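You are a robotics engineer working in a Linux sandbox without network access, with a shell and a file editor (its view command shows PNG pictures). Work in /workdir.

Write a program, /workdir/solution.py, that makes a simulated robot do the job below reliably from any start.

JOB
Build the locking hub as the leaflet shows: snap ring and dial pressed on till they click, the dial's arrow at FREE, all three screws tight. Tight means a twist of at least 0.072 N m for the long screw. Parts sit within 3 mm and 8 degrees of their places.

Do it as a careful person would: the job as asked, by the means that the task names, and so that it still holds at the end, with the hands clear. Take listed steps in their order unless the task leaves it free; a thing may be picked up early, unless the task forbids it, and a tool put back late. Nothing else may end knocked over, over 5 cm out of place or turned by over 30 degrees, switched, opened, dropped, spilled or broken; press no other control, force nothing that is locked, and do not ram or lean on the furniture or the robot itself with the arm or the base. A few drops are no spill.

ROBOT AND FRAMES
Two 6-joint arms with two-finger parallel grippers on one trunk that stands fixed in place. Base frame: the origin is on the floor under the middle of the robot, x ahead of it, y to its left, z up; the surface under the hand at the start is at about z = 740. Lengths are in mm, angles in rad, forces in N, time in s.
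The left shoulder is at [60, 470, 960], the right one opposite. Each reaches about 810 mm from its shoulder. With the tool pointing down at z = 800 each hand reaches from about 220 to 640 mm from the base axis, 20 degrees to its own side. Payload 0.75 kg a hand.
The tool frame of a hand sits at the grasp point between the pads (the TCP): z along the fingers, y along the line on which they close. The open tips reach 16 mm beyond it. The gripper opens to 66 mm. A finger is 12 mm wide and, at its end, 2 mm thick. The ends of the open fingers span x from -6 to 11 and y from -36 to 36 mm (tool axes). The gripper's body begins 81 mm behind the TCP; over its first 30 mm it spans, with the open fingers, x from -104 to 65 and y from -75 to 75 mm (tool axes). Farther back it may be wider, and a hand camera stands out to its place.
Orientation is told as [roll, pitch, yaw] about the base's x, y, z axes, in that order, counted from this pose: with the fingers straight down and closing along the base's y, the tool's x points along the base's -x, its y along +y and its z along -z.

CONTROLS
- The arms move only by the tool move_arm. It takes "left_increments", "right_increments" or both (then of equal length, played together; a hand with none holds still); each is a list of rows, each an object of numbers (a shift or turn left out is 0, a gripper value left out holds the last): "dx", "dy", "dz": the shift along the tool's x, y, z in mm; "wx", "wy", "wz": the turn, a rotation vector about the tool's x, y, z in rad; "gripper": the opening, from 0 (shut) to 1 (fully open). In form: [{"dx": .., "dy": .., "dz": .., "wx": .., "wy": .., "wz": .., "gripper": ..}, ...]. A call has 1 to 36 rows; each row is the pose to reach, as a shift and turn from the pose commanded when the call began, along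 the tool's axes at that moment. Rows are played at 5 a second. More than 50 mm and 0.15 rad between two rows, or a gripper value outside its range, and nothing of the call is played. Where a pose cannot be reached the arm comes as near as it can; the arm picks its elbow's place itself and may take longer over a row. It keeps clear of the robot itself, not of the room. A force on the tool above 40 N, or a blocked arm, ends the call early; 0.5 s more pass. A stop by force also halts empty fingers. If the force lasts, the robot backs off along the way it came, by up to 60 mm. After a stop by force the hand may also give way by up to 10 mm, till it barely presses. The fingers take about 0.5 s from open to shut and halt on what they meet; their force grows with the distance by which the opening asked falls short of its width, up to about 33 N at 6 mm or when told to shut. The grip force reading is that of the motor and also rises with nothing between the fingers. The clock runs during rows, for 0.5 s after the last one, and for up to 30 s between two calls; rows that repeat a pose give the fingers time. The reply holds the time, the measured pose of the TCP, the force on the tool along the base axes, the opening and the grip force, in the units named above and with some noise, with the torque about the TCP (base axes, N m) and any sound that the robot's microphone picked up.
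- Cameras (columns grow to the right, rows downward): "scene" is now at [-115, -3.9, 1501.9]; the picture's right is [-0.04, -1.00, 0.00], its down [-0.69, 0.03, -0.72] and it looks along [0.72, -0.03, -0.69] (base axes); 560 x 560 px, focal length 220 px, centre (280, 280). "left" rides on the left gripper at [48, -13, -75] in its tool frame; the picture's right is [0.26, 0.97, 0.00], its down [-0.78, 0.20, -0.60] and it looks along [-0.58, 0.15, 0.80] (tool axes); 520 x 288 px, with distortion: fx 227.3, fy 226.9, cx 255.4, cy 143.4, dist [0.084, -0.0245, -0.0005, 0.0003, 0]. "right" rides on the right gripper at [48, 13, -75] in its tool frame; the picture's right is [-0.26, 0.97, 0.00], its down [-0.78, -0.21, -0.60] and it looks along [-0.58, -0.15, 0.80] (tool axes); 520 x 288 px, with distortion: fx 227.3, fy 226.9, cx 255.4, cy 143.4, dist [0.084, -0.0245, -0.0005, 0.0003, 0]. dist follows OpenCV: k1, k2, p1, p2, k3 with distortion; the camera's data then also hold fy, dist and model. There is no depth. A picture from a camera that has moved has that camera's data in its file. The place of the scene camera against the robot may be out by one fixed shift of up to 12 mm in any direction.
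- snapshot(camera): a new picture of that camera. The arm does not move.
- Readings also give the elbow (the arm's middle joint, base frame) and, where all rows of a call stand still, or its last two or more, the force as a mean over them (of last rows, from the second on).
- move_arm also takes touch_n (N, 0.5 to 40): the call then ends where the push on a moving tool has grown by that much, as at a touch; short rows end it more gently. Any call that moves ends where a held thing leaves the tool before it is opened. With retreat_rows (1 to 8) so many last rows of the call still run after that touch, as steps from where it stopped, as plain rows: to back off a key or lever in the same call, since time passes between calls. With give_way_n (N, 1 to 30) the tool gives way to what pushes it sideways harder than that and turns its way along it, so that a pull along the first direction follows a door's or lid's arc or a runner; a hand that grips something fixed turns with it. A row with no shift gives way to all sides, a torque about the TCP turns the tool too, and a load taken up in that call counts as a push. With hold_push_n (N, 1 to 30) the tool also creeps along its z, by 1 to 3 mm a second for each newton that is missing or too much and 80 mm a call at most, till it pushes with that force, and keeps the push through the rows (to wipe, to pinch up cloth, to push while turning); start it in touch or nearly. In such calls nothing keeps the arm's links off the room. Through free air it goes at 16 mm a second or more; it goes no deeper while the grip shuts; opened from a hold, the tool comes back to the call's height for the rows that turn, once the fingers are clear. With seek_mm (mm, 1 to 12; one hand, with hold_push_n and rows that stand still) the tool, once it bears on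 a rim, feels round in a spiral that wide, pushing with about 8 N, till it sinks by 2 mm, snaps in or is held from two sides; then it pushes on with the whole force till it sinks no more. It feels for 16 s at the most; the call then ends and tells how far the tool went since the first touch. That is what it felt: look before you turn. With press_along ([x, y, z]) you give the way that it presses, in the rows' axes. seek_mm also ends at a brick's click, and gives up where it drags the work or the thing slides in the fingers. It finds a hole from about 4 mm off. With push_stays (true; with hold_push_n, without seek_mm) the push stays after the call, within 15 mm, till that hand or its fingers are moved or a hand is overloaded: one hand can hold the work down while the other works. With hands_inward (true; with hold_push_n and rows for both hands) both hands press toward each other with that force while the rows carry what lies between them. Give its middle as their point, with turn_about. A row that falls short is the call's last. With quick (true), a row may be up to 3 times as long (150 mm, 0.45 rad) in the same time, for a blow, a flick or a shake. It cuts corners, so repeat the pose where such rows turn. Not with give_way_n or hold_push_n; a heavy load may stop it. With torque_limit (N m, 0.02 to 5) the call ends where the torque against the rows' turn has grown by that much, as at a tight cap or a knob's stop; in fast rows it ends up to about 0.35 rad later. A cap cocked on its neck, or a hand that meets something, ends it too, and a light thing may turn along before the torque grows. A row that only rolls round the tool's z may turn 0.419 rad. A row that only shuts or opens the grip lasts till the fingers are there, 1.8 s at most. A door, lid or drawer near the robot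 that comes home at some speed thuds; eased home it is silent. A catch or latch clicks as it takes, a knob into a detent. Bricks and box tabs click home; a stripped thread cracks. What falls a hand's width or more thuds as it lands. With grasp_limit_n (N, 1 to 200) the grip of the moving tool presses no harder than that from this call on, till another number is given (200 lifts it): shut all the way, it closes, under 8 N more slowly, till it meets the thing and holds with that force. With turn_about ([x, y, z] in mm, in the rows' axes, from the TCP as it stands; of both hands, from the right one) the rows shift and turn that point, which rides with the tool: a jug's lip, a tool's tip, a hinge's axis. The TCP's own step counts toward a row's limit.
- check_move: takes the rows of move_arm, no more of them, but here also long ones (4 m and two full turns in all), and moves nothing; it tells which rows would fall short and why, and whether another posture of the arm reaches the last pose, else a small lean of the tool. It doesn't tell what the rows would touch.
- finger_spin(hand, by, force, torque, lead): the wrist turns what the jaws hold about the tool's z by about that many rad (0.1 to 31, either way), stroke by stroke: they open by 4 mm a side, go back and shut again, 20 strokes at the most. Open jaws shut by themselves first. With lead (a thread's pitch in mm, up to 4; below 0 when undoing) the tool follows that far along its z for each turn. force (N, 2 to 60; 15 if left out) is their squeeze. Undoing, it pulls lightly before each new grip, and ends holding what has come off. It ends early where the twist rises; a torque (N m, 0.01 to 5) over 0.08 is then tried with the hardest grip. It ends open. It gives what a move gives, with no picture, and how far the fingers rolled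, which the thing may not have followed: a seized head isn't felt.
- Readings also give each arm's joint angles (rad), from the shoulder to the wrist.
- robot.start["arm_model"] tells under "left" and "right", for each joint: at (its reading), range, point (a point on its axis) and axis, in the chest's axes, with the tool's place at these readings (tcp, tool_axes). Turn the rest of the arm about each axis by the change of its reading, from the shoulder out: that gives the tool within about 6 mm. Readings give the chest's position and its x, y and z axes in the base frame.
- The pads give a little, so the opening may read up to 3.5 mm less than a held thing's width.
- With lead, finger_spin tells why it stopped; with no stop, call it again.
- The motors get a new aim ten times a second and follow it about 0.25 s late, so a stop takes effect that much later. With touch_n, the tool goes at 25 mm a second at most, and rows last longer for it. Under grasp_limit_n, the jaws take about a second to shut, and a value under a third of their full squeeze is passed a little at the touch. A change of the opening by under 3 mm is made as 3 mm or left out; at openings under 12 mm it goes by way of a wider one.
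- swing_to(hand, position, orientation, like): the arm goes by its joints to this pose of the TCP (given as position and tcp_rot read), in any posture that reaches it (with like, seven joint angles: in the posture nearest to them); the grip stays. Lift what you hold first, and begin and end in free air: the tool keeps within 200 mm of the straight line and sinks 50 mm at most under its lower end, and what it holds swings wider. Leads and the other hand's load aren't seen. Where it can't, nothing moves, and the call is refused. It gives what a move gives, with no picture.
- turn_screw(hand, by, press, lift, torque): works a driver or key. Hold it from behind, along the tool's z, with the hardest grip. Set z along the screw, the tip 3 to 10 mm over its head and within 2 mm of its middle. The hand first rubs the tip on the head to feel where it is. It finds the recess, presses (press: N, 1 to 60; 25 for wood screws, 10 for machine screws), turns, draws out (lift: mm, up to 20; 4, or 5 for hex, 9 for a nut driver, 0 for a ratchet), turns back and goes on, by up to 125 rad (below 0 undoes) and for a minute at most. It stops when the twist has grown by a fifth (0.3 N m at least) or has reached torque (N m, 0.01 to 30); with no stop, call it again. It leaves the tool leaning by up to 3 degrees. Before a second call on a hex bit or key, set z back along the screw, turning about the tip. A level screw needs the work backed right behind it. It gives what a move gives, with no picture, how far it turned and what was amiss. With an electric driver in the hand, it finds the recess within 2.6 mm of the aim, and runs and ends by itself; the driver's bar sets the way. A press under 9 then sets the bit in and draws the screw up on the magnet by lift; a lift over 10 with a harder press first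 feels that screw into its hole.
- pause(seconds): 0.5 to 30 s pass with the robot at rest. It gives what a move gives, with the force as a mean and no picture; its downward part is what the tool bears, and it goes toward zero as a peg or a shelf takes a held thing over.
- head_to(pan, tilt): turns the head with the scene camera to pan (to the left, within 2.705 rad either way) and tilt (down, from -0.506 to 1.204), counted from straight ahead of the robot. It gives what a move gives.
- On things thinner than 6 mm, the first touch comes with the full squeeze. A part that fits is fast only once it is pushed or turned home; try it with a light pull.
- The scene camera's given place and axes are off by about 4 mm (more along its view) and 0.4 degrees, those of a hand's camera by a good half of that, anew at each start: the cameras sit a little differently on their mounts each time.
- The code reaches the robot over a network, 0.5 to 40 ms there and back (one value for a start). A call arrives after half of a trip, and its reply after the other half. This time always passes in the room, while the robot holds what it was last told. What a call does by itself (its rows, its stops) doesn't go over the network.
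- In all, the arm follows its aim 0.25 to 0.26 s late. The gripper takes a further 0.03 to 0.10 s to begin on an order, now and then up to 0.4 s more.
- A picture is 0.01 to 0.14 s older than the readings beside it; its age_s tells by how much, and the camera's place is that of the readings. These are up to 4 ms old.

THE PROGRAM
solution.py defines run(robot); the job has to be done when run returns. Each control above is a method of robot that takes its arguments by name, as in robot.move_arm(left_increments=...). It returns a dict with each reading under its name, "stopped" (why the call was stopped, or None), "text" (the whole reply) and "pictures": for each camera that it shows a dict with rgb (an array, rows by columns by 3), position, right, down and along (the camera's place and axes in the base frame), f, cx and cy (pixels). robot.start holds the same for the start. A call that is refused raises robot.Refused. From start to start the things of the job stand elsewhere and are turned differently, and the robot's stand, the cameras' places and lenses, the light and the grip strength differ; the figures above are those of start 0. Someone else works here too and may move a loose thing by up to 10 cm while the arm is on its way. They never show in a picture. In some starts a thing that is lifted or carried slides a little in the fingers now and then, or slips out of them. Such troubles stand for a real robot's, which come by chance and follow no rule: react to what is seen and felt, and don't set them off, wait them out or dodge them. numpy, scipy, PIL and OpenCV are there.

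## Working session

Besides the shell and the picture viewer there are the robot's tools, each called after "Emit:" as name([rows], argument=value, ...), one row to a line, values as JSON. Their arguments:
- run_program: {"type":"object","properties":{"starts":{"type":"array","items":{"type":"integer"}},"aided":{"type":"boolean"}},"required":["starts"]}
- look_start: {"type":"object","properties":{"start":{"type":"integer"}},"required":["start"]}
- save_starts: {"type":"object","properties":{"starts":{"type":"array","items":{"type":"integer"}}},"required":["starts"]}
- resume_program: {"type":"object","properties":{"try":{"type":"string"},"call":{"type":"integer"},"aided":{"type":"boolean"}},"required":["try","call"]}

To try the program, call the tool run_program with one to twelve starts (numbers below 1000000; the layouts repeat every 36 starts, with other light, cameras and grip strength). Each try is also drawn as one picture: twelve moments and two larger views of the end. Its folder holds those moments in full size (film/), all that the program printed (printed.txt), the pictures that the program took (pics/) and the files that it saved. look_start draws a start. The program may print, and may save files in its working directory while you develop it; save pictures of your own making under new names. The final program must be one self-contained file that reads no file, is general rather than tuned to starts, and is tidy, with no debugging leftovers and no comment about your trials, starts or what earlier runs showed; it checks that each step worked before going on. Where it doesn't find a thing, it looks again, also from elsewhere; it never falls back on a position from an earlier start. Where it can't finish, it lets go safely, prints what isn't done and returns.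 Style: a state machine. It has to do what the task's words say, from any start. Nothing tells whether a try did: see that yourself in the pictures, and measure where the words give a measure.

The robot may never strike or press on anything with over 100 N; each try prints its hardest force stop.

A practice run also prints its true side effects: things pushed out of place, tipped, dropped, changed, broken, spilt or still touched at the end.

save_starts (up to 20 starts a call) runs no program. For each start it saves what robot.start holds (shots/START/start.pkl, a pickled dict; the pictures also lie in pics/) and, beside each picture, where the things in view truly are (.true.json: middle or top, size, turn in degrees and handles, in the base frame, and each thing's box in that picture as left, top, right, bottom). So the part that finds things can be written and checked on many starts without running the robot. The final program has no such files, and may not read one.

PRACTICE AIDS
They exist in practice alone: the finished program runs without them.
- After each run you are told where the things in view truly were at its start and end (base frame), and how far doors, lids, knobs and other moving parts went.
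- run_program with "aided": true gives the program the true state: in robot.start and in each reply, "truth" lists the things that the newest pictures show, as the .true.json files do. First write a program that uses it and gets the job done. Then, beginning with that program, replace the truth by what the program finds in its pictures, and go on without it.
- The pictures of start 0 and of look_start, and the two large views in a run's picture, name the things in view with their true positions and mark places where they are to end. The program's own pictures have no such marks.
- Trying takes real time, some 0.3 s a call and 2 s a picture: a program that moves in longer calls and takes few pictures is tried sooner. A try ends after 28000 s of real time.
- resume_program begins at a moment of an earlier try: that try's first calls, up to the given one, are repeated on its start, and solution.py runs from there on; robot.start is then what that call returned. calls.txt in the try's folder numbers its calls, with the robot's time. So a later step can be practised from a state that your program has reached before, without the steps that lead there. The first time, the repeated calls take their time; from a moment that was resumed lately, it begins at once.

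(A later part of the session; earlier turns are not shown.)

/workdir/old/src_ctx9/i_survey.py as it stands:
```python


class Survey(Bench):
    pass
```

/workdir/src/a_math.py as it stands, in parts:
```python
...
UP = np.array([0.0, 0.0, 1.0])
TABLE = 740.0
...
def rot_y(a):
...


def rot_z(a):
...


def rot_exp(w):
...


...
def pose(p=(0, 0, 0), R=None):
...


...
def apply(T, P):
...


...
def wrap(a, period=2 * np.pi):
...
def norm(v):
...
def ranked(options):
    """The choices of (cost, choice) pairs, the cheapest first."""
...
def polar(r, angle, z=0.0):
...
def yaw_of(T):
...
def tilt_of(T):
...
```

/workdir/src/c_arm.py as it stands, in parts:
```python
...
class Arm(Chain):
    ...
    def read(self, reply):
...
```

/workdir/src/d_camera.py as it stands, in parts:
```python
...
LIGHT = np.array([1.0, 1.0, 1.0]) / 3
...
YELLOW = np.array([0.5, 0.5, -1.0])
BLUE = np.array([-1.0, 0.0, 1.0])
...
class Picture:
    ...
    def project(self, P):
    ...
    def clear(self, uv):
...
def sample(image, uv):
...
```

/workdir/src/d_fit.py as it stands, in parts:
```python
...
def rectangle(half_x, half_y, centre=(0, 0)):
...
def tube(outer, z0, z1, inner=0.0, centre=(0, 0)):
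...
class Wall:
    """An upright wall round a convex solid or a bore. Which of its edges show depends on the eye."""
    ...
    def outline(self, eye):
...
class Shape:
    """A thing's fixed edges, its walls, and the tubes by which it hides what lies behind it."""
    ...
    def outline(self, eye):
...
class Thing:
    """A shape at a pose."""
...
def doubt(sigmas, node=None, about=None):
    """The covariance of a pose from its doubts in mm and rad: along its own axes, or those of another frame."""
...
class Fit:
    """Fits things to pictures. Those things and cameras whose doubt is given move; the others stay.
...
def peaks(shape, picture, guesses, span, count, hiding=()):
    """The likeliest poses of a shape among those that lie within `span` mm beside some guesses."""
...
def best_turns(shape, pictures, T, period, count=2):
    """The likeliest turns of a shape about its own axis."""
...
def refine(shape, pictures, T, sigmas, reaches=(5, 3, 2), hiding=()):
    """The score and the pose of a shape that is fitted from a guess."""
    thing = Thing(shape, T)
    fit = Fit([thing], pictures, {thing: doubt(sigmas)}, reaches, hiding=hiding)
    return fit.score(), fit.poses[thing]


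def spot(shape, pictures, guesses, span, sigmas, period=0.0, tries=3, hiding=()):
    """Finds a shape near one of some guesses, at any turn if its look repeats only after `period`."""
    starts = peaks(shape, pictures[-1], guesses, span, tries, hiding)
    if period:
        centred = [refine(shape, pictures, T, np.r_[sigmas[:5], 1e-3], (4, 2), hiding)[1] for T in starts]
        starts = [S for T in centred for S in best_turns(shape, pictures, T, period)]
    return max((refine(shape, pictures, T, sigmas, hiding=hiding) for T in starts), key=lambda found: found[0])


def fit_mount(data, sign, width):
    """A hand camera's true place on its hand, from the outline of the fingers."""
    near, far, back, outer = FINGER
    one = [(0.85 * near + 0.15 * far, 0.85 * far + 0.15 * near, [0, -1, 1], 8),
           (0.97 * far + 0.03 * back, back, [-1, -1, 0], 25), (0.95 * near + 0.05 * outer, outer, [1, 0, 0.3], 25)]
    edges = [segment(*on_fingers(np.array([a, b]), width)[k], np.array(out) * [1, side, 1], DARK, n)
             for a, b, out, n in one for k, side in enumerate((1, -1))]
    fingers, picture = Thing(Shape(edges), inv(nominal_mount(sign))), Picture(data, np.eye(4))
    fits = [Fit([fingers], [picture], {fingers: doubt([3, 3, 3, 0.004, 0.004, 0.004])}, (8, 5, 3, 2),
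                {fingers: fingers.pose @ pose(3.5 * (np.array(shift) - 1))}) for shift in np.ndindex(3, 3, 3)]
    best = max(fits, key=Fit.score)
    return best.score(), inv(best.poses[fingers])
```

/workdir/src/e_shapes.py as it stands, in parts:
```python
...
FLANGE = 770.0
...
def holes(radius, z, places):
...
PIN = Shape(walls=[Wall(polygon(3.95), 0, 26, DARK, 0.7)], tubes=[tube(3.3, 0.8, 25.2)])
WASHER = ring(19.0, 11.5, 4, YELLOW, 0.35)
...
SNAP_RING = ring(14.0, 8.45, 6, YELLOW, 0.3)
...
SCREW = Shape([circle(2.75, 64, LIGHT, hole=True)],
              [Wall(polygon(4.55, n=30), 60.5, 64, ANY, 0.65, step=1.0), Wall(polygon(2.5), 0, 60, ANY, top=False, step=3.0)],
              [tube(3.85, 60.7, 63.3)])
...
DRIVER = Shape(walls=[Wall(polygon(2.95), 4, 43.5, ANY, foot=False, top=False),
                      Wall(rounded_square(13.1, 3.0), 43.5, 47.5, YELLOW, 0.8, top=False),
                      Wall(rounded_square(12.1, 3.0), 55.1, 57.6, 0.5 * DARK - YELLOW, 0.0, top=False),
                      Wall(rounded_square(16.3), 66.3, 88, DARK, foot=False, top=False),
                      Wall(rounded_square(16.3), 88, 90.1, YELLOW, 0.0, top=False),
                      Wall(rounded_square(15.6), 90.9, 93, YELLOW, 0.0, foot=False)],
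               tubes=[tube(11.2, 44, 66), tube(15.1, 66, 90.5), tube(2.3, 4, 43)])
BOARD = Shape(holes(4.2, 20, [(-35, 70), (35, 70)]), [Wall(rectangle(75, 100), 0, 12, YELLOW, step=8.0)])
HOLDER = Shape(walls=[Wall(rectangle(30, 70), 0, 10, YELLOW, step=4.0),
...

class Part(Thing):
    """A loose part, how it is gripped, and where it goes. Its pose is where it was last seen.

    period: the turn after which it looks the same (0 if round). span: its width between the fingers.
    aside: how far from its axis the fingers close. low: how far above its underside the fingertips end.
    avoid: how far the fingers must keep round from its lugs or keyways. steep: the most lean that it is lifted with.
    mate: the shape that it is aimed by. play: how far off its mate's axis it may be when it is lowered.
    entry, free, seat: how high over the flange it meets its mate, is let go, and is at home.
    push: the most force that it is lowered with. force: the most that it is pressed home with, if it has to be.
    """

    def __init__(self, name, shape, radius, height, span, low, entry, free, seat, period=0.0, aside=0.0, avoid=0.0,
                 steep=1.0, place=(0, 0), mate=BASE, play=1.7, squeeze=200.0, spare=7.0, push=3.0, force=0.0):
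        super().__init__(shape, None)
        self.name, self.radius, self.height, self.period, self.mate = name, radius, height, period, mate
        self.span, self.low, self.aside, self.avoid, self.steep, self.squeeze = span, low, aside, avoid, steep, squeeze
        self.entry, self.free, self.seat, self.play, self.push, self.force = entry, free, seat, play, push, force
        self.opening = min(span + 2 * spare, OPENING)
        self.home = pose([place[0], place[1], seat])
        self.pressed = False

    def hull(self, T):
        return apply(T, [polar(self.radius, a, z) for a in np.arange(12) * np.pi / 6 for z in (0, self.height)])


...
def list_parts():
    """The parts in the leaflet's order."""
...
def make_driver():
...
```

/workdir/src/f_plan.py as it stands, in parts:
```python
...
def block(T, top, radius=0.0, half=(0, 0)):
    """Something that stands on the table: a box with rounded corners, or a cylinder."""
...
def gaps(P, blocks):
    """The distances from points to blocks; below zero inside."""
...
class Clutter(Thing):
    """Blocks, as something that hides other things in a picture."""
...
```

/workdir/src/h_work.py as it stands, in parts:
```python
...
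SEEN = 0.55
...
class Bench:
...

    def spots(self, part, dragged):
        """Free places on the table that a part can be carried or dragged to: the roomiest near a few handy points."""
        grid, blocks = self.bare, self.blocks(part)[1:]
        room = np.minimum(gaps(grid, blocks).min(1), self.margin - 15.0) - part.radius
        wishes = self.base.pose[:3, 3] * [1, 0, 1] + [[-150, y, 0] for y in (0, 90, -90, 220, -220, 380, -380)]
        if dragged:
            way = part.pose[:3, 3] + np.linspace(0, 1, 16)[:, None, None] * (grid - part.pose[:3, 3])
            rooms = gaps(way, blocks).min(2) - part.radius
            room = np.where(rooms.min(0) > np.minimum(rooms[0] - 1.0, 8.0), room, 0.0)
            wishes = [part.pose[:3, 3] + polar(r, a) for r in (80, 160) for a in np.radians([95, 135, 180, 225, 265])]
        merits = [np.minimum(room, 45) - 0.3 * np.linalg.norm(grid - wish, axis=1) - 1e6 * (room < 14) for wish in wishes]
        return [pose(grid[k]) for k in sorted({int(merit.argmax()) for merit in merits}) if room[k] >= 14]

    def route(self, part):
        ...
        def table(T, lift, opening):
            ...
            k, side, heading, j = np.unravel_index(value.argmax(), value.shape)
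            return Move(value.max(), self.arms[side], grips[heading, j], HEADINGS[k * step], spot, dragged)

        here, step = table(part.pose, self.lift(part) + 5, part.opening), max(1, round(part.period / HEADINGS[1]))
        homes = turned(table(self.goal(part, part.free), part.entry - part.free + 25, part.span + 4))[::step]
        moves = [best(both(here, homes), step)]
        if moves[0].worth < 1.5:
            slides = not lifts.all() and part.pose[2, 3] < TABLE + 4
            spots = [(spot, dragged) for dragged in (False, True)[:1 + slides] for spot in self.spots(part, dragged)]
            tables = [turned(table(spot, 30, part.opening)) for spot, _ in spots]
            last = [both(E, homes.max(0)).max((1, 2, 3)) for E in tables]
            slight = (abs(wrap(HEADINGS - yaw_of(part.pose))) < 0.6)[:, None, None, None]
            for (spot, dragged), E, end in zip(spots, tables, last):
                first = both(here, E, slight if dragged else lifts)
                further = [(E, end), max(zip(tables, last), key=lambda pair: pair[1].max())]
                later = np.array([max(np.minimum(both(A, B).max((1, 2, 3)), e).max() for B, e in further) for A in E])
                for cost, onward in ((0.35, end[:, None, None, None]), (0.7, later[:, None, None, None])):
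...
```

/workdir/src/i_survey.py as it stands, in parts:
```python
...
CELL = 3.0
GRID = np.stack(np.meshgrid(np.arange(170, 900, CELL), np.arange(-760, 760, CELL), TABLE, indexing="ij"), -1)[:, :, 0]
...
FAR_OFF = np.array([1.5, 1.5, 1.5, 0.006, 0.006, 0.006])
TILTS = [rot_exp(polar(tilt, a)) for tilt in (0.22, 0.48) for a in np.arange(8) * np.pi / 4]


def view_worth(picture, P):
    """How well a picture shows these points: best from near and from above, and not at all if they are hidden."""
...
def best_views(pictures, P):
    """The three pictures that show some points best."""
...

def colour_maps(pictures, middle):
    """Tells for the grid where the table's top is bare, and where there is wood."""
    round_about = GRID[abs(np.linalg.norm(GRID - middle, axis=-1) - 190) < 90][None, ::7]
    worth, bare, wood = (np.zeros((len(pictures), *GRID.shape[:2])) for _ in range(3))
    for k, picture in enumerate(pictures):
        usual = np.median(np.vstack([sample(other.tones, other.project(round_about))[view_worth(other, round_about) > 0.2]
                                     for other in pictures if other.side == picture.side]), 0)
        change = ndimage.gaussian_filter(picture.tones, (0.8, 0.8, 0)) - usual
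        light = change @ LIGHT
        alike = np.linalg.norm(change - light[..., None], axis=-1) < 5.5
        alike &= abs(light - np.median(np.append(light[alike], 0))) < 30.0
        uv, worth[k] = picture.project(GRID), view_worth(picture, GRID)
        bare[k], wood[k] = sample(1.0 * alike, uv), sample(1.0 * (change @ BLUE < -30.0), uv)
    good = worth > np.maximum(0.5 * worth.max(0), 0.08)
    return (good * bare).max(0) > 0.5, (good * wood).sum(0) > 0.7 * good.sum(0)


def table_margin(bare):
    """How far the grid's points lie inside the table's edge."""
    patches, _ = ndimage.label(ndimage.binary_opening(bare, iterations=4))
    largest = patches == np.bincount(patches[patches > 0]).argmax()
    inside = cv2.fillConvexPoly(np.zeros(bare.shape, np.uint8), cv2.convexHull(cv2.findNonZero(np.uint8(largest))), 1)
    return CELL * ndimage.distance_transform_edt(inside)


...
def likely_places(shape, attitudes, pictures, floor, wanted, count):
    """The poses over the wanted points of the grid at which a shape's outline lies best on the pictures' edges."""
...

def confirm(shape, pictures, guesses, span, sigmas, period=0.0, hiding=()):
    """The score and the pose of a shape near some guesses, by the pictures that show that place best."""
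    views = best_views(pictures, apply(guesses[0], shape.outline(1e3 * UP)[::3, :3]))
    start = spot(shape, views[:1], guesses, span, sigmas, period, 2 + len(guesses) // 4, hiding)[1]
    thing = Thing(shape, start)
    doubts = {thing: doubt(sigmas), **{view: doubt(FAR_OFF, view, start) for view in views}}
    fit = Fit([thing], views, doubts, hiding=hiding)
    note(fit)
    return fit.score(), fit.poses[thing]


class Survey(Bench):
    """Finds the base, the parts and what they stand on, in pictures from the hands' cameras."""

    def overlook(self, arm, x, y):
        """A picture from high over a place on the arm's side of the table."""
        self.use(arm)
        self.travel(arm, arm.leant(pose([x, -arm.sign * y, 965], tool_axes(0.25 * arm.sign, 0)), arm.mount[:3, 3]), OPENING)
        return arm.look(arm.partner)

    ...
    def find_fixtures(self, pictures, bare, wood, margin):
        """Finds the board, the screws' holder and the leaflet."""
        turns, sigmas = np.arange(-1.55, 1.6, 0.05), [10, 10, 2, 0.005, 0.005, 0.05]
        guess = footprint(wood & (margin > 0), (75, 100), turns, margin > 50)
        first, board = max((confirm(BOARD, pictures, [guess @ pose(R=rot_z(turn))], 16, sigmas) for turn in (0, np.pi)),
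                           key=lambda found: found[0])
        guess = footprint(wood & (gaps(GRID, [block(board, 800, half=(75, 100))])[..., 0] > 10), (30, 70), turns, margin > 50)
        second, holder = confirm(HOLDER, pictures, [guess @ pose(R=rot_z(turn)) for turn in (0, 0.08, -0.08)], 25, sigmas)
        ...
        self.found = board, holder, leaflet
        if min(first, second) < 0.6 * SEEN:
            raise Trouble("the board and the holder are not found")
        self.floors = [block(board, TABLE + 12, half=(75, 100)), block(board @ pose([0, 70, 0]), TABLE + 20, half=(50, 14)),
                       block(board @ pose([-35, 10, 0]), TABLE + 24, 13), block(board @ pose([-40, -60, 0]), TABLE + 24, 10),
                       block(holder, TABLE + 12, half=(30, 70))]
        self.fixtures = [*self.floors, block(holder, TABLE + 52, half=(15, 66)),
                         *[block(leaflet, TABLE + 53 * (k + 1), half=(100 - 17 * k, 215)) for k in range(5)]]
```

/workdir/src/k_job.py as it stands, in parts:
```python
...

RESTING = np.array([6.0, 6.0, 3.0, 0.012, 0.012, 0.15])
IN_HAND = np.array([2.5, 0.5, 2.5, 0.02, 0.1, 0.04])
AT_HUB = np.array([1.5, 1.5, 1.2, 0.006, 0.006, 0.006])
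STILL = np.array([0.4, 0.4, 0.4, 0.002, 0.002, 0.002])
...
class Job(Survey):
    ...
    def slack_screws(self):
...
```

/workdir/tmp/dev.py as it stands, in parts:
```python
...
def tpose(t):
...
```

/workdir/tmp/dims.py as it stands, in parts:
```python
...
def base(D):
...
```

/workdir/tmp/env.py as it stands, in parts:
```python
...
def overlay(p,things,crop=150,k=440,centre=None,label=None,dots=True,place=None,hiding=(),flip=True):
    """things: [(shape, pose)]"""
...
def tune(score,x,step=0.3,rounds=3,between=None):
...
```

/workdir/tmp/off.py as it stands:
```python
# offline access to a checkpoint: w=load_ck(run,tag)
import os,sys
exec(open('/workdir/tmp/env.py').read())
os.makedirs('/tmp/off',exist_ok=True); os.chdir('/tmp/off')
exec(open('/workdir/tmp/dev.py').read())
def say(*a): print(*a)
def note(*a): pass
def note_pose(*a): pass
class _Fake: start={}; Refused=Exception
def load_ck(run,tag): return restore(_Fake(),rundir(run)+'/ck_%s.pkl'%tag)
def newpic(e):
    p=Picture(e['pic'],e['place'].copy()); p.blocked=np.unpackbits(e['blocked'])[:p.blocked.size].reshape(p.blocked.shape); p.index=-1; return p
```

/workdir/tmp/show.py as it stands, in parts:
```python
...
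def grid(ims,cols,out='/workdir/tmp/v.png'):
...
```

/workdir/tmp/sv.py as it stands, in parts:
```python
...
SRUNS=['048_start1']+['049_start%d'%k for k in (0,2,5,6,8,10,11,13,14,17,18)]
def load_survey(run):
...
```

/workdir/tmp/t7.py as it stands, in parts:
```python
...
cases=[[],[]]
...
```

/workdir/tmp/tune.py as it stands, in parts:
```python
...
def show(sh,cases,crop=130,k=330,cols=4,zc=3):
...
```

View /workdir/tmp/v.png

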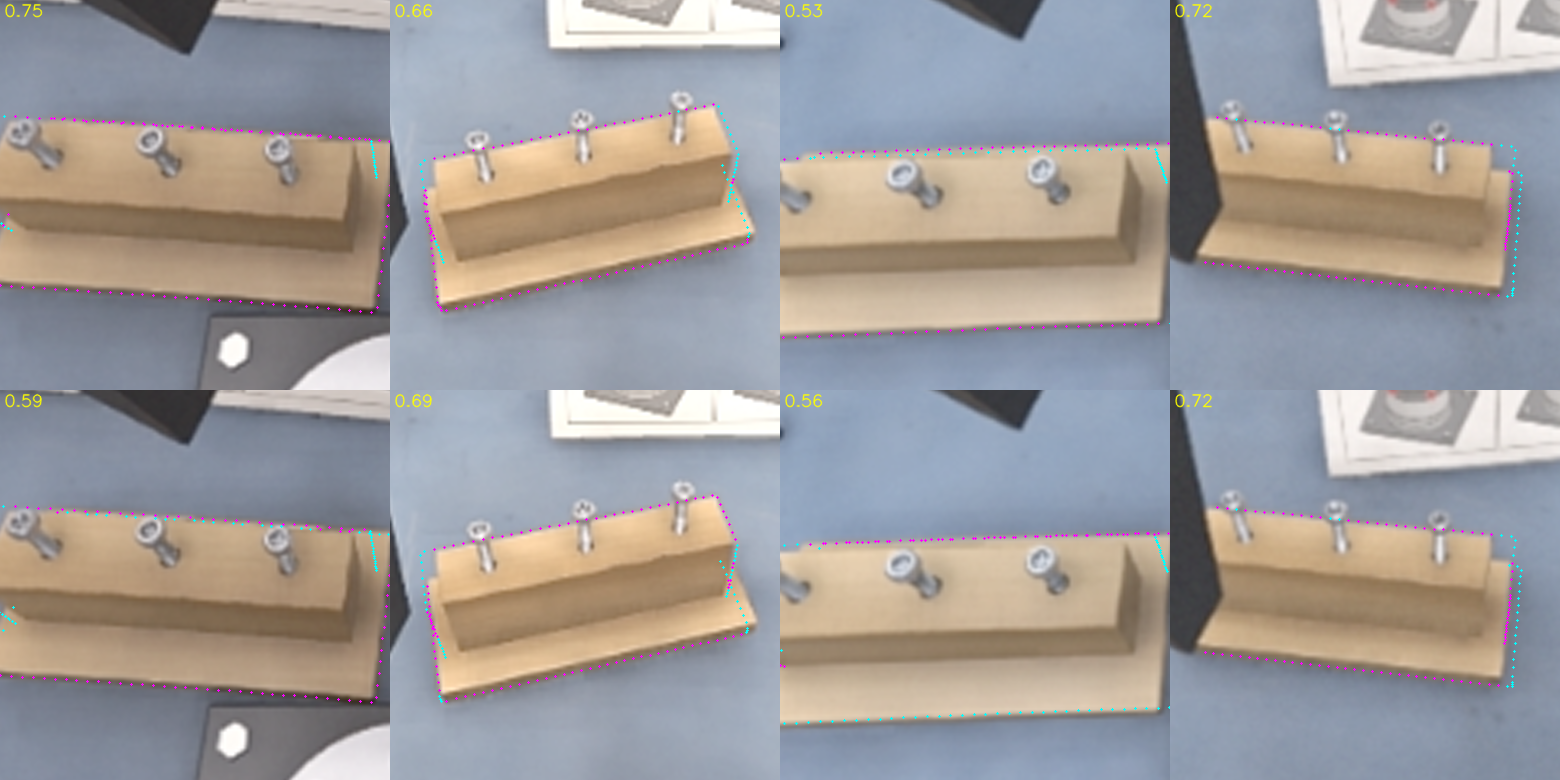

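```bash
cd /workdir && sed -i '/^ims=\[\]/,$d' tmp/t7.py && cat >> tmp/t7.py <<'EOF'
def holder(x): return Shape(walls=[Wall(rectangle(x[0], x[1]), 0, x[2], YELLOW, step=4.0), Wall(rectangle(x[3], x[4]), x[2], x[5], YELLOW, foot=False, brow=LIGHT, step=4.0)],
               tubes=[tube(x[3]-1, 10, 51, centre=(0, y)) for y in np.linspace(-46, 46, 9)])
def score(x):
    sh=holder(x); v=[]
    for S,ps in cases[1]:
        for p in ps: v.append(refine(sh,[p],S,[3,3,1.5,.005,.005,.02],(4,2))[0])
    return np.mean(v)
tune(score,[30,70,12,12,58,52],1.0,2)
EOF
python3 tmp/t7.py
```

```text
dims [30.  68.6 11.4 14.  58.6 50. ] score 0.729
```

```bash
cd /workdir && python3 - <<'EOF'
s=open('src/e_shapes.py').read()
a=s.index('BOARD = Shape'); b=s.index('class Part(Thing)')
s=s[:a]+'''BOARD = Shape(holes(4.2, 18, [(-35.4, 69.6), (35.4, 69.6)]), [Wall(rectangle(75.5, 100.8), 0, 12, YELLOW, step=12.0)])
HOLDER = Shape(walls=[Wall(rectangle(30, 69.3), 0, 12, YELLOW, step=4.0),
                      Wall(rectangle(14, 59), 12, 51, YELLOW, foot=False, brow=LIGHT, step=4.0)],
               tubes=[tube(13, 12, 50, centre=(0, y)) for y in np.linspace(-46, 46, 9)])


'''+s[b:]
open('src/e_shapes.py','w').write(s)

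s=open('src/d_fit.py').read()
s=s.replace("fit = Fit([thing], pictures, {thing: doubt(sigmas)}, reaches, hiding=hiding)","fit = Fit([thing], pictures, {thing: doubt(sigmas, thing, pose(T[:3, 3]))}, reaches, hiding=hiding)")
open('src/d_fit.py','w').write(s)

s=open('src/i_survey.py').read()
a=s.index('def colour_maps'); b=s.index('def table_margin')
s=s[:a]+'''def table_maps(pictures, middle):
    """Tells for the grid where it has the colour of the table round a point, where that of wood, and where edges show."""
    round_about = GRID[abs(np.linalg.norm(GRID - middle, axis=-1) - 190) < 90][None, ::7]
    worth, maps = np.zeros((len(pictures), *GRID.shape[:2])), []
    for k, picture in enumerate(pictures):
        usual = np.median(np.vstack([sample(other.tones, other.project(round_about))[view_worth(other, round_about) > 0.2]
                                     for other in pictures if other.side == picture.side]), 0)
        change = ndimage.gaussian_filter(picture.tones, (0.8, 0.8, 0)) - usual
        light = change @ LIGHT
        alike = np.linalg.norm(change - light[..., None], axis=-1) < 5.5
        alike &= abs(light - np.median(np.append(light[alike], 0))) < 30.0
        edgy = np.hypot(*picture.slopes).max(-1) * (picture.blocked == 0) > 3.0
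        marks = np.float32(np.dstack([alike, change @ BLUE < -28.0, ndimage.maximum_filter(edgy, 9)]))
        worth[k] = view_worth(picture, GRID)
        maps.append(sample(marks, picture.project(GRID)))
    good = worth > np.maximum(0.5 * worth.max(0), 0.08)
    return np.einsum("kij,kijm->mij", good, maps) > 0.6 * good.sum(0)


'''+s[b:]
s=s.replace("doubts = {thing: doubt(sigmas), **","doubts = {thing: doubt(sigmas, thing, pose(start[:3, 3])), **")
s=s.replace('''TILTS = [rot_exp(polar(tilt, a)) for tilt in (0.22, 0.48) for a in np.arange(8) * np.pi / 4]
''','''RESTING = np.array([6.0, 6.0, 3.0, 0.012, 0.012, 0.15])
LEANING = np.array([6.0, 6.0, 4.0, 0.1, 0.1, 0.15])
''')
s=s.replace('''class Survey(Bench):''','''def laid(part, R, place):
    """The pose of a part that rests with these axes, with its middle over a place."""
    hull = part.hull(pose(R=R))
    return pose(place - [*hull.mean(0)[:2], hull[:, 2].min()], R)


class Survey(Bench):''')
s+='''
    def floor(self):
        """The grid, raised onto what a part could stand on."""
        blocks = np.array([*self.floors, block(self.base.pose, FLANGE - 22, half=(59, 71)), block(self.base.pose, FLANGE, 48)])
        return GRID + UP * np.where(gaps(GRID - UP, blocks) < 0, blocks[:, 6] - TABLE, 0).max(-1, keepdims=True)

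    def check(self, part, pictures, T, floor):
        """The score and the pose of a part near pose T. Beside a step, it may lean on that."""
        place, hiding = part.hull(T).mean(0), [Clutter(self.blocks(part))]
        found = [confirm(part.shape, pictures, [T], 9, RESTING, part.period, hiding)]
        if found[0][0] > 0.3 and part.shape is not DRIVER and part.radius > 10:
            heights = floor[np.linalg.norm(floor - place, axis=-1) < part.radius + 22][:, 2]
            if np.ptp(heights) > 0:
                guesses = [laid(part, rot_exp(polar(tilt, a)), [*place[:2], heights.min()])
                           for tilt in (0.22, 0.48) for a in np.arange(8) * np.pi / 4]
                score, S = confirm(part.shape, pictures, guesses, 12, LEANING, part.period, hiding)
                found.append((score - 0.04 - (tilt_of(S) < 0.1), S))
        return max(found, key=lambda option: option[0])

    def find_parts(self, pictures, edgy):
        """Finds each loose part, the large ones first: where it is expected, or else anywhere on the table."""
        floor, loose = self.floor(), sorted(self.loose(), key=lambda part: -part.radius)
        expected = {part: part.pose for part in loose}
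        for part in loose:
            part.pose = None
        for part in loose:
            others = [self.outline(other) for other in (*self.parts, self.driver) if other.pose is not None]
            free = gaps(GRID, [*others, *self.fixtures[len(self.floors):]]).min(-1) > 0.5 * part.radius
            near = CELL * ndimage.distance_transform_edt(~edgy) < part.radius
            score, T = (0, None) if expected[part] is None else self.check(part, pictures, expected[part], floor)
            if score < SEEN:
                attitudes = [np.eye(3)] + [rot_z(a) @ rot_y(np.pi / 2) for a in np.arange(24) * np.pi / 12 if part.radius < 10]
                attitudes = [laid(part, R, np.zeros(3)) for R in attitudes[:13 if part.shape is PIN else 25]]
                guesses = likely_places(part.shape, attitudes, pictures, floor, free & near & self.area, 6)
                self.cands = [self.check(part, pictures, T, floor) for T in guesses]; self.guesses = guesses
                score, T = max(self.cands, key=lambda found: found[0], default=(0, None))
                say(part.name, self.cands)
            if score > 0.8 * SEEN:
                part.pose = T
            part.score = score
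'''
s=s.replace('''        self.floors = [''','''        for screw, y in zip(self.slack_screws(), (-40, 0, 40)):
            screw.pose = holder @ pose([0, y, 12])
        self.area = (margin > 10) & (GRID[..., 0] < 780)
        self.floors = [''')
s=s.replace("TABLE + 20, half=(50, 14)","TABLE + 18, half=(50, 14)")
open('src/i_survey.py','w').write(s)
s=open('src/k_job.py').read()
s=s.replace("RESTING = np.array([6.0, 6.0, 3.0, 0.012, 0.012, 0.15])\n","")
open('src/k_job.py','w').write(s)
EOF
cat > tmp/t3.py <<'EOF'
exec(open('/workdir/tmp/sv.py').read())
def say(*a): pass
ims=[]
for r in [SRUNS[int(k)] for k in sys.argv[1].split(',')]:
    w,pics,truth=load_survey(r); t0=time.time(); w.fixtures=[]
    w.parts, w.driver = list_parts(), make_driver()
    bare,wood,edgy=table_maps(pics,w.base.pose[:3,3]); margin=table_margin(bare); t1=time.time()
    def say(*a): out.append(a[0])
    out=[r]
    try: w.find_fixtures(pics,bare,wood,margin)
    except Trouble as t: print(t)
    T={t['name']:t for t in truth}
    for n,S,per in zip(('gear board','long screw holder','hub leaflet'),w.found,(2*np.pi,np.pi,np.pi)):
        out+=[np.round(S[:3,3]-tpose(T[n])[:3,3]),round(np.degrees(wrap(yaw_of(S)-np.radians(T[n]['yaw']+90),per)))]
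    print(*out)
    C={}
    def say(name,cands): C.setdefault(name,[]).append(cands)
    w.find_parts(pics,edgy)
    for p in (*w.parts,w.driver):
        ts=[t for t in truth if t['name']==p.name]
        def err(T):
            c=p.hull(T).mean(0); t=min(ts,key=lambda t:norm(c-t['centre'])); return c-t['centre'],t
        s=''
        if p.pose is not None:
            e,t=err(p.pose); s='err %s tilt %d/%d'%(np.round(e),np.degrees(tilt_of(p.pose)),t['tilt'])
            if p.period: s+=' yaw %d'%np.degrees(wrap(yaw_of(p.pose)-np.radians(t['yaw']+90),p.period))
        cs=C[p.name].pop(0) if C.get(p.name) else []
        bad=p.pose is None or norm(e)>12
        if bad or len(sys.argv)>2 or p.score<0.65: print('  ','BAD' if bad else '',p.name,'%.2f'%p.score,s,' '.join('%.2f%s'%(sc,'*' if norm(err(T)[0])<12 else '') for sc,T in cs))
    print('  t %.1f %.1f'%(t1-t0,time.time()-t1))
    ims.append((np.dstack([edgy*200,wood*255,bare*200])[::-1,::-1]).astype('u1'))
grid(ims,3)
EOF
python3 tmp/t3.py 3 v
```

```text
049_start5 fixtures 0.90 0.85 [1. 4. 1.] 1 [4. 7. 1.] 0 [ 7. 15.  0.] 2Traceback (most recent call last):
  File "/workdir/tmp/t3.py", line 18, in <module>
    w.find_parts(pics,edgy)
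    ~~~~~~~~~~~~^^^^^^^^^^^
  File "/workdir/src/i_survey.py", line 192, in find_parts
    self.cands = [self.check(part, pictures, T, floor) for T in guesses]; self.guesses = guesses
                  ~~~~~~~~~~^^^^^^^^^^^^^^^^^^^^^^^^^^
  File "/workdir/src/i_survey.py", line 171, in check
    guesses = [laid(part, rot_exp(polar(tilt, a)), [*place[:2], heights.min()])
               ~~~~^^^^^^^^^^^^^^^^^^^^^^^^^^^^^^^^^^^^^^^^^^^^^^^^^^^^^^^^^^^^
  File "/workdir/src/i_survey.py", line 98, in laid
    return pose(place - [*hull.mean(0)[:2], hull[:, 2].min()], R)
                ~~~~~~^~~~~~~~~~~~~~~~~~~~~~~~~~~~~~~~~~~~~~~
TypeError: unsupported operand type(s) for -: 'list' and 'list'
```

```bash
cd /workdir && sed -i 's/return pose(place - \[\*hull.mean(0)\[:2\], hull\[:, 2\].min()\], R)/return pose(place - np.r_[hull.mean(0)[:2], hull[:, 2].min()], R)/' src/i_survey.py && python3 tmp/t3.py 3 v
```

```text
049_start5 fixtures 0.90 0.85 [1. 4. 1.] 1 [4. 7. 1.] 0 [ 7. 15.  0.] 2
    dowel pin 0.91 err [3. 5. 0.] tilt 0/0 0.91* 0.81 0.41 0.29 0.64 0.56
   BAD dowel pin 0.81 err [223.  79. -20.] tilt 90/0 0.40* 0.81 0.41 0.29 0.64 0.56
    bronze thrust washer 0.80 err [-0.  5.  2.] tilt 0/0 0.80* 0.19 0.19 0.47 0.08 0.15
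    drive gear 0.89 err [2. 5. 2.] tilt 0/0 yaw 1 0.89* 0.15 0.13 0.28 0.22 0.27
    snap ring 0.55 err [0. 4. 1.] tilt 0/0 0.55* 0.16 0.20 0.15 0.22 0.18
    return spring 0.83 err [2. 4. 2.] tilt 0/0 0.83* 0.17 0.09 0.12 0.10 0.06
    hub body 0.85 err [5. 5. 0.] tilt 0/0 yaw 0 0.85* 0.32 0.13 0.20 0.15 0.16
    clutch ring 0.79 err [ 9.  5. -0.] tilt 0/0 yaw 0 0.79* 0.24 0.13 0.19 0.09 0.28
    nylon cam 0.76 err [9. 5. 4.] tilt 0/0 0.76* 0.32 0.12 0.19 0.20 0.18
    hub cover 0.89 err [ 5.  6. -1.] tilt 0/0 yaw 1 0.89* 0.19 0.17 0.20 0.15 0.18
    long screw 0.69 err [2. 8. 1.] tilt 0/0 0.56 0.00 0.43 0.70 0.38 0.73
    long screw 0.65 err [4. 7. 1.] tilt 0/0 
   BAD long screw 0.73 err [  2. -20. -41.] tilt 90/0 
    hub dial 0.78 err [ 8.  5. -0.] tilt 0/0 yaw 0 0.78* 0.24 0.19 0.22 0.18 0.09
   BAD stubby screwdriver 0.60 err [ 8. 10. -0.] tilt 1/84 yaw 21 0.60 0.08 0.07 0.15 0.26 0.14
  t 1.8 92.8
```

```bash
cd /workdir && cat > tmp/t8.py <<'EOF'
exec(open('/workdir/tmp/sv.py').read())
def say(*a): pass
ims=[]
def show_fit(fit):
    for p in fit.poses:
        if isinstance(p,Picture):
            t=next(t for t in fit.poses if type(t) is Thing)
            ims.append(overlay(p,[(t.shape,fit.poses[t])],crop=60,k=260,place=fit.poses[p],centre=apply(fit.poses[t],[0,0,ZC]),label='%d %.2f'%(p.index,fit.score(p))))
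note=show_fit
w,pics,truth=load_survey('049_start5'); w.fixtures=[]; w.parts, w.driver = list_parts(), make_driver()
bare,wood,edgy=table_maps(pics,w.base.pose[:3,3]); margin=table_margin(bare); ZC=0
w.find_fixtures(pics,bare,wood,margin); ims.clear(); floor=w.floor(); ZC=13
pin=w.parts[0]
for a in (54,144): print(w.check(pin,pics,laid(pin,rot_z(np.radians(a))@rot_y(np.pi/2),[301,254,740]),floor)[0])
for a in (83,173): print(w.check(pin,pics,laid(pin,rot_z(np.radians(a))@rot_y(np.pi/2),[610,234,740]),floor)[0])
ZC=50
for s in w.slack_screws(): print(w.check(s,pics,s.pose,floor)[0])
ZC=3
print(w.check(w.parts[4],pics,pose([344,235,764]),floor)[0])
grid(ims,6)
EOF
python3 tmp/t8.py
```

```text
0.48004056647920956
0.6083202509420678
0.8238425067162346
0.49791656514622756
0.6876239884185941
0.6480647668523066
0.4723644218026011
0.5474592254927939
```

View /workdir/tmp/v.png

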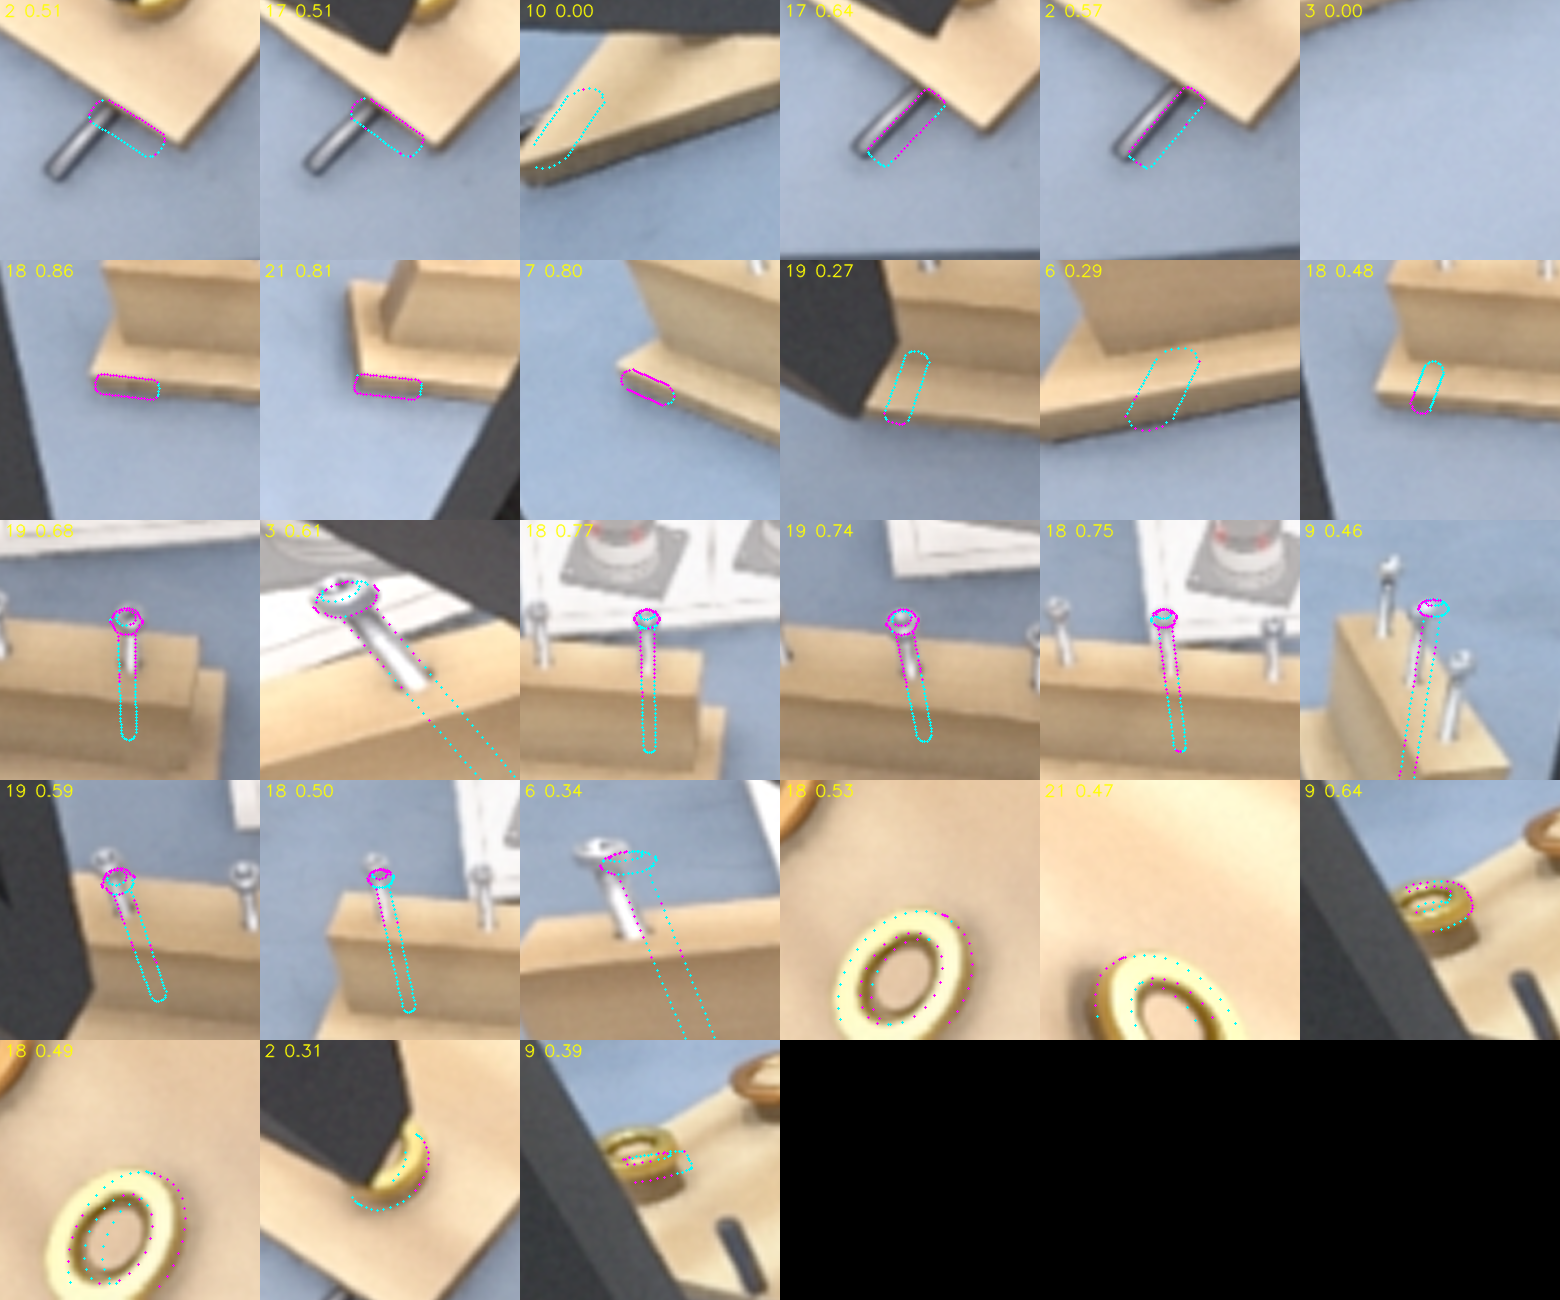

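```bash
cd /workdir && python3 - <<'EOF'
s=open('src/i_survey.py').read()
a=s.index('def confirm('); b=s.index('def laid(')
s=s[:a]+'''def confirm(shape, pictures, guesses, span, sigmas, period=0.0, hiding=()):
    """The score and the pose of a shape near some guesses, by the pictures that show that place best."""
    views, found = best_views(pictures, apply(guesses[0], shape.outline(1e3 * UP)[::3, :3])), []
    for start in spots(shape, views[:1], guesses, span, sigmas, period, 3 + len(guesses) // 4, hiding)[:4] + guesses[:1]:
        thing = Thing(shape, start)
        doubts = {thing: doubt(sigmas, thing, pose(start[:3, 3])), **{view: doubt(FAR_OFF, view, start) for view in views}}
        fit = Fit([thing], views, doubts, (4, 2), hiding=hiding)
        found.append((fit.score(), fit.poses[thing], fit))
    note(max(found, key=lambda option: option[0])[2])
    return max(found, key=lambda option: option[0])[:2]


def wooden(pictures, P):
    """Whether some points have the colour of wood."""
    view = best_views(pictures, P)[0]
    return np.median(sample(view.tones, view.project(P[None])) @ BLUE) < -14.0


'''+s[b:]
a=s.index('    def find_parts(')
s=s[:a]+'''    def candidates(self, part, pictures, floor, wanted):
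        """The scores and poses of what may be a part: standing, and then, if it is a rod, lying."""
        turns = np.arange(12 if part.shape is PIN else 24) * np.pi / 12
        for axes in ([np.eye(3)], [rot_z(turn) @ rot_y(np.pi / 2) for turn in turns])[:1 + (part.radius < 10)]:
            guesses = likely_places(part.shape, [laid(part, R, np.zeros(3)) for R in axes], pictures, floor, wanted, 5 * len(axes[:3]))
            for score, T in (self.check(part, pictures, T, floor) for T in guesses):
                if tilt_of(T) < 1.0 or not wooden(pictures, apply(T, np.linspace(0.1, 0.9, 9)[:, None] * part.height * UP)):
                    yield score, T

    def find_parts(self, pictures, edgy):
        """Finds each loose part, the large ones first: where it is expected, or else anywhere on the table."""
        floor, loose = self.floor(), sorted(self.loose(), key=lambda part: -part.radius)
        expected = {part: part.pose for part in loose}
        for part in loose:
            part.pose = None
        for part in sorted(loose, key=lambda part: expected[part] is None):
            others = [self.outline(other) for other in (*self.parts, self.driver) if other.pose is not None]
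            free = gaps(GRID, [*others, *self.fixtures[len(self.floors):]]).min(-1) > 0.5 * part.radius
            near = CELL * ndimage.distance_transform_edt(~edgy) < part.radius
            best, T = (0, None) if expected[part] is None else self.check(part, pictures, expected[part], floor)
            cs = []
            if best < 0.8 * SEEN:
                for score, S in self.candidates(part, pictures, floor, free & near & self.area):
                    cs.append((score, S))
                    if score > best:
                        best, T = score, S
                    if best > 1.3 * SEEN:
                        break
            say(part.name, cs)
            if best > 0.8 * SEEN:
                part.pose = T
            part.score = best
'''
s=s.replace('''        for screw, y in zip(self.slack_screws(), (-40, 0, 40)):
            screw.pose = holder @ pose([0, y, 12])
''','''        stores = {WASHER: [board @ pose([-35, 10, 24])], SNAP_RING: [board @ pose([-40, -60, 24])],
                  SCREW: [holder @ pose([0, y, 12]) for y in (-40, 0, 40)]}
        for part in self.parts:
            part.pose = stores[part.shape].pop() if part.shape in stores else None
''')
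s=s.replace("TABLE + 12, half=(30, 70))]","TABLE + 12, half=(30, 70))]").replace("half=(15, 66)","half=(15, 60)")
open('src/i_survey.py','w').write(s)
s=open('src/d_fit.py').read()
a=s.index('def spot('); b=s.index('def fit_mount')
s=s[:a]+'''def spots(shape, pictures, guesses, span, sigmas, period=0.0, tries=3, hiding=()):
    """Poses of a shape near some guesses, the likeliest first; at any turn if its look repeats only after `period`."""
    starts = peaks(shape, pictures[-1], guesses, span, tries, hiding)
    if period:
        centred = [refine(shape, pictures, T, np.r_[sigmas[:5], 1e-3], (4, 2), hiding)[1] for T in starts]
        starts = [S for T in centred for S in best_turns(shape, pictures, T, period)]
    return ranked((-score, T) for score, T in (refine(shape, pictures, T, sigmas, hiding=hiding) for T in starts))


def spot(shape, pictures, guesses, span, sigmas, period=0.0, tries=3, hiding=()):
    """The score and the pose of a shape near some guesses."""
    return refine(shape, pictures, spots(shape, pictures, guesses, span, sigmas, period, tries, hiding)[0], sigmas, (2,), hiding)


'''+s[b:]
open('src/d_fit.py','w').write(s)
s=open('src/h_work.py').read()
s=s.replace("def spots(self","def free_spots(self").replace("self.spots(","self.free_spots(")
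open('src/h_work.py','w').write(s)
EOF
sed -i "s/e,t=err(p.pose); s=/e,t=err(p.pose); e[:2]-=OFF; s=/; s/^    C={}/    C={}; OFF=w.found[0][:2,3]-tpose(T['gear board'])[:2,3]/; s/norm(e)>12/norm(e)>10/" tmp/t3.py
export OMP_NUM_THREADS=1 OPENBLAS_NUM_THREADS=1; (python3 tmp/t3.py 0,1,2,3,4,5 > tmp/o1.txt 2>&1 &  python3 tmp/t3.py 6,7,8,9,10,11 > tmp/o2.txt 2>&1; wait); cat tmp/o1.txt tmp/o2.txt
```

```text
048_start1 fixtures 0.95 0.77 [ 1.  2. -0.] 0 [2. 1. 2.] 0 [5. 2. 0.] 0
   BAD drive gear 0.41  0.41 0.35 0.33 0.28 0.32
    nylon cam 0.56 err [ 1. -3.  2.] tilt 0/0 0.56* 0.27 0.19 0.17 0.22
    long screw 0.55 err [-1. -1.  1.] tilt 0/0 
    stubby screwdriver 0.63 err [ 5.  3. -3.] tilt 0/84 yaw 18 0.63* 0.16 0.20 0.19 0.21
  t 2.0 41.8
049_start0 fixtures 0.98 0.77 [ 3. -1.  2.] 0 [ 4.  2. -0.] 1 [6. 3. 0.] 0
    clutch ring 0.61 err [-1.  1. -0.] tilt 0/0 yaw 1 0.61* 0.25 0.18 0.17 0.24
    long screw 0.64 err [ 2. -0.  0.] tilt 0/0 
    stubby screwdriver 0.59 err [-2.  4. -2.] tilt 0/84 yaw 29 0.59* 0.30 0.14 0.11 0.14
  t 1.6 53.0
049_start2 fixtures 0.94 0.79 [ 3.  5. -0.] 1 [3. 5. 1.] 0 [  9. -13.   0.] -1
    stubby screwdriver 0.57 err [-1.  1. -2.] tilt 0/84 yaw 14 0.57* 0.16 0.10 0.26 0.12
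  t 1.4 45.8
049_start5 fixtures 0.83 0.85 [1. 3. 1.] 1 [4. 7. 1.] 0 [ 7. 15.  0.] 2
    snap ring 0.57 err [-1.  1.  0.] tilt 0/0 
    clutch ring 0.64 err [ 9.  3. -0.] tilt 0/0 yaw 0 0.64* 0.39 0.26 0.09 0.28
    long screw 0.59 err [2. 4. 2.] tilt 0/0 
    long screw 0.65 err [3. 4. 1.] tilt 0/0 
    stubby screwdriver 0.60 err [ 7.  7. -0.] tilt 1/84 yaw 22 0.60 0.09 0.07 0.15 0.27
  t 1.2 39.8
049_start6 fixtures 0.95 0.83 [ 2. -2.  2.] 0 [ 2. -1.  2.] 0 [ 10. -29.   0.] -1
    clutch ring 0.65 err [-2. -1. -1.] tilt 0/0 yaw 1 0.65* 0.30 0.22 0.14 0.19
    long screw 0.58 err [-8.  5.  2.] tilt 0/0 
    long screw 0.61 err [-1.  1.  4.] tilt 0/0 
    long screw 0.61 err [0. 1. 2.] tilt 0/0 
    stubby screwdriver 0.65 err [-2.  3. -2.] tilt 1/84 yaw 17 0.65* 0.19 0.11 0.10 0.13
  t 1.4 41.7
049_start8 fixtures 0.89 0.73 [1. 1. 2.] 0 [-0.  1.  4.] 0 [ 6. -5.  0.] -1
    dowel pin 0.64 err [ 1.  0. -0.] tilt 0/0 0.64* 0.51* 0.51 0.43 0.28 0.42 0.45 0.45 0.30 0.49 0.34 0.53
    dowel pin 0.63 err [ 1.  1. -0.] tilt 0/0 0.51* 0.63* 0.51 0.43 0.28 0.45 0.45 0.45 0.30 0.49 0.34 0.53
    bronze thrust washer 0.55 err [-1. -1.  1.] tilt 0/0 
    long screw 0.58 err [-1. -2.  4.] tilt 0/0 
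    long screw 0.64 err [-2. -1.  4.] tilt 0/0 
    hub dial 0.63 err [-0.  1. -0.] tilt 0/0 yaw 0 0.63* 0.20 0.24 0.17 0.15
    stubby screwdriver 0.55 err [-0.  4. -2.] tilt 0/84 yaw 0 0.55* 0.19 0.08 0.05 0.10
  t 1.2 64.5
049_start10 fixtures 0.83 0.93 [8. 2. 2.] 1 [9. 6. 1.] 0 [12. -9.  0.] 1
    drive gear 0.60 err [-7.  3.  5.] tilt 37/32 yaw 26 0.60* 0.26 0.17 0.24 0.28
    clutch ring 0.57 err [ 3. -1. -3.] tilt 0/0 yaw 0 0.57* 0.30 0.13 0.08 0.16
    long screw 0.59 err [-5.  2. -1.] tilt 0/0 
  t 2.1 47.6
049_start11 fixtures 0.88 0.91 [-1. -3.  1.] 0 [ 2.  0. -1.] 0 [  0. -32.   0.] 0
    long screw 0.51 err [-6.  1. -1.] tilt 0/0 
    long screw 0.53 err [-5. -1. -3.] tilt 0/0 
    long screw 0.53 err [-7. -3. -1.] tilt 0/0 
    stubby screwdriver 0.61 err [-3.  3. -3.] tilt 0/84 yaw 14 0.61* 0.20 0.22 0.13 0.21
  t 1.7 43.6
049_start13 fixtures 0.93 0.75 [1. 1. 2.] 0 [-0.  2.  1.] 0 [6. 5. 0.] 0
    long screw 0.60 err [-1.  3.  1.] tilt 0/0 
    long screw 0.63 err [-1.  2.  1.] tilt 0/0 
    long screw 0.63 err [-0.  3.  2.] tilt 0/0 
   BAD hub dial 0.74 err [ 93. 628.   5.] tilt 21/0 yaw 32 0.70* 0.32 0.24 0.74
  t 1.9 51.5
049_start14 fixtures 0.85 0.83 [-1.  1.  1.] 0 [0. 2. 1.] 0 [ 2. 12.  0.] 1
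    clutch ring 0.62 err [-0. -1. -1.] tilt 0/0 yaw 3 0.62* 0.27 0.20 0.17 0.20
    long screw 0.62 err [0. 1. 2.] tilt 0/0 
    long screw 0.61 err [-1.  0.  2.] tilt 0/0 
    hub dial 0.60 err [3. 0. 0.] tilt 0/0 yaw -157 0.60* 0.19 0.12 0.38 0.18
    stubby screwdriver 0.63 err [ 2.  4. -2.] tilt 0/84 yaw 13 0.63* 0.33 0.15 0.22 0.18
  t 1.2 47.1
049_start17 fixtures 0.98 0.73 [ 1. -2.  2.] 0 [ 5.  2. -0.] 0 [5. 4. 0.] 1
    long screw 0.60 err [2. 2. 1.] tilt 0/0 
    long screw 0.59 err [3. 2. 1.] tilt 0/0 
    long screw 0.60 err [ 4. -2.  0.] tilt 0/0 
    stubby screwdriver 0.61 err [-0.  3. -1.] tilt 0/84 yaw 23 0.61* 0.11 0.20 0.12 0.18
  t 1.2 41.4
049_start18 fixtures 0.89 0.75 [2. 4. 3.] 0 [ 6. 11. -0.] 0 [9. 9. 0.] -1
    bronze thrust washer 0.58 err [-0.  0.  3.] tilt 0/0 
    clutch ring 0.59 err [3. 0. 0.] tilt 0/0 yaw 2 0.59* 0.25 0.14 0.34 0.14
    nylon cam 0.60 err [ 7. -3.  2.] tilt 0/0 0.60* 0.22 0.27 0.37 0.17
    long screw 0.51 err [ 5.  6. -1.] tilt 0/0 
    long screw 0.60 err [3. 3. 1.] tilt 0/0 
    long screw 0.56 err [4. 3. 0.] tilt 0/0 
    hub dial 0.57 err [ 6. -1. -0.] tilt 0/0 yaw 0 0.57* 0.23 0.28 0.21 0.18
    stubby screwdriver 0.59 err [ 7.  4. -3.] tilt 0/84 yaw 13 0.59 0.06 0.11 0.12 0.09
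  t 1.5 45.8
```

```bash
cd /workdir && cat > tmp/t8.py <<'EOF'
exec(open('/workdir/tmp/sv.py').read())
def say(*a): pass
ims=[]
def show_fit(fit):
    for p in fit.poses:
        if isinstance(p,Picture):
            t=next(t for t in fit.poses if type(t) is Thing)
            ims.append(overlay(p,[(t.shape,fit.poses[t])],crop=70,k=260,place=fit.poses[p],centre=apply(fit.poses[t],[0,0,ZC]),label='%d %.2f'%(p.index,fit.score(p))))
for run in ('048_start1','049_start10','049_start14'):
    w,pics,truth=load_survey(run); w.fixtures=[]; w.parts, w.driver = list_parts(), make_driver()
    bare,wood,edgy=table_maps(pics,w.base.pose[:3,3]); margin=table_margin(bare); ZC=10
    def note(f): pass
    w.find_fixtures(pics,bare,wood,margin); floor=w.floor(); note=show_fit
    t=next(t for t in truth if t['name']=='drive gear')
    print(w.check(w.parts[3],pics,pose([*t['centre'][:2],740]),floor)[0], margin[int((t['centre'][0]-170)/3),int((t['centre'][1]+760)/3)])
    ims+= [ims[-1]*0]*(-len(ims)%6)
grid(ims,6)
EOF
python3 tmp/t8.py
```

```text
0.8779648727465201 61.846584384264915
0.602811930817694 207.1955597979841
0.7021522470008451 186.0
```

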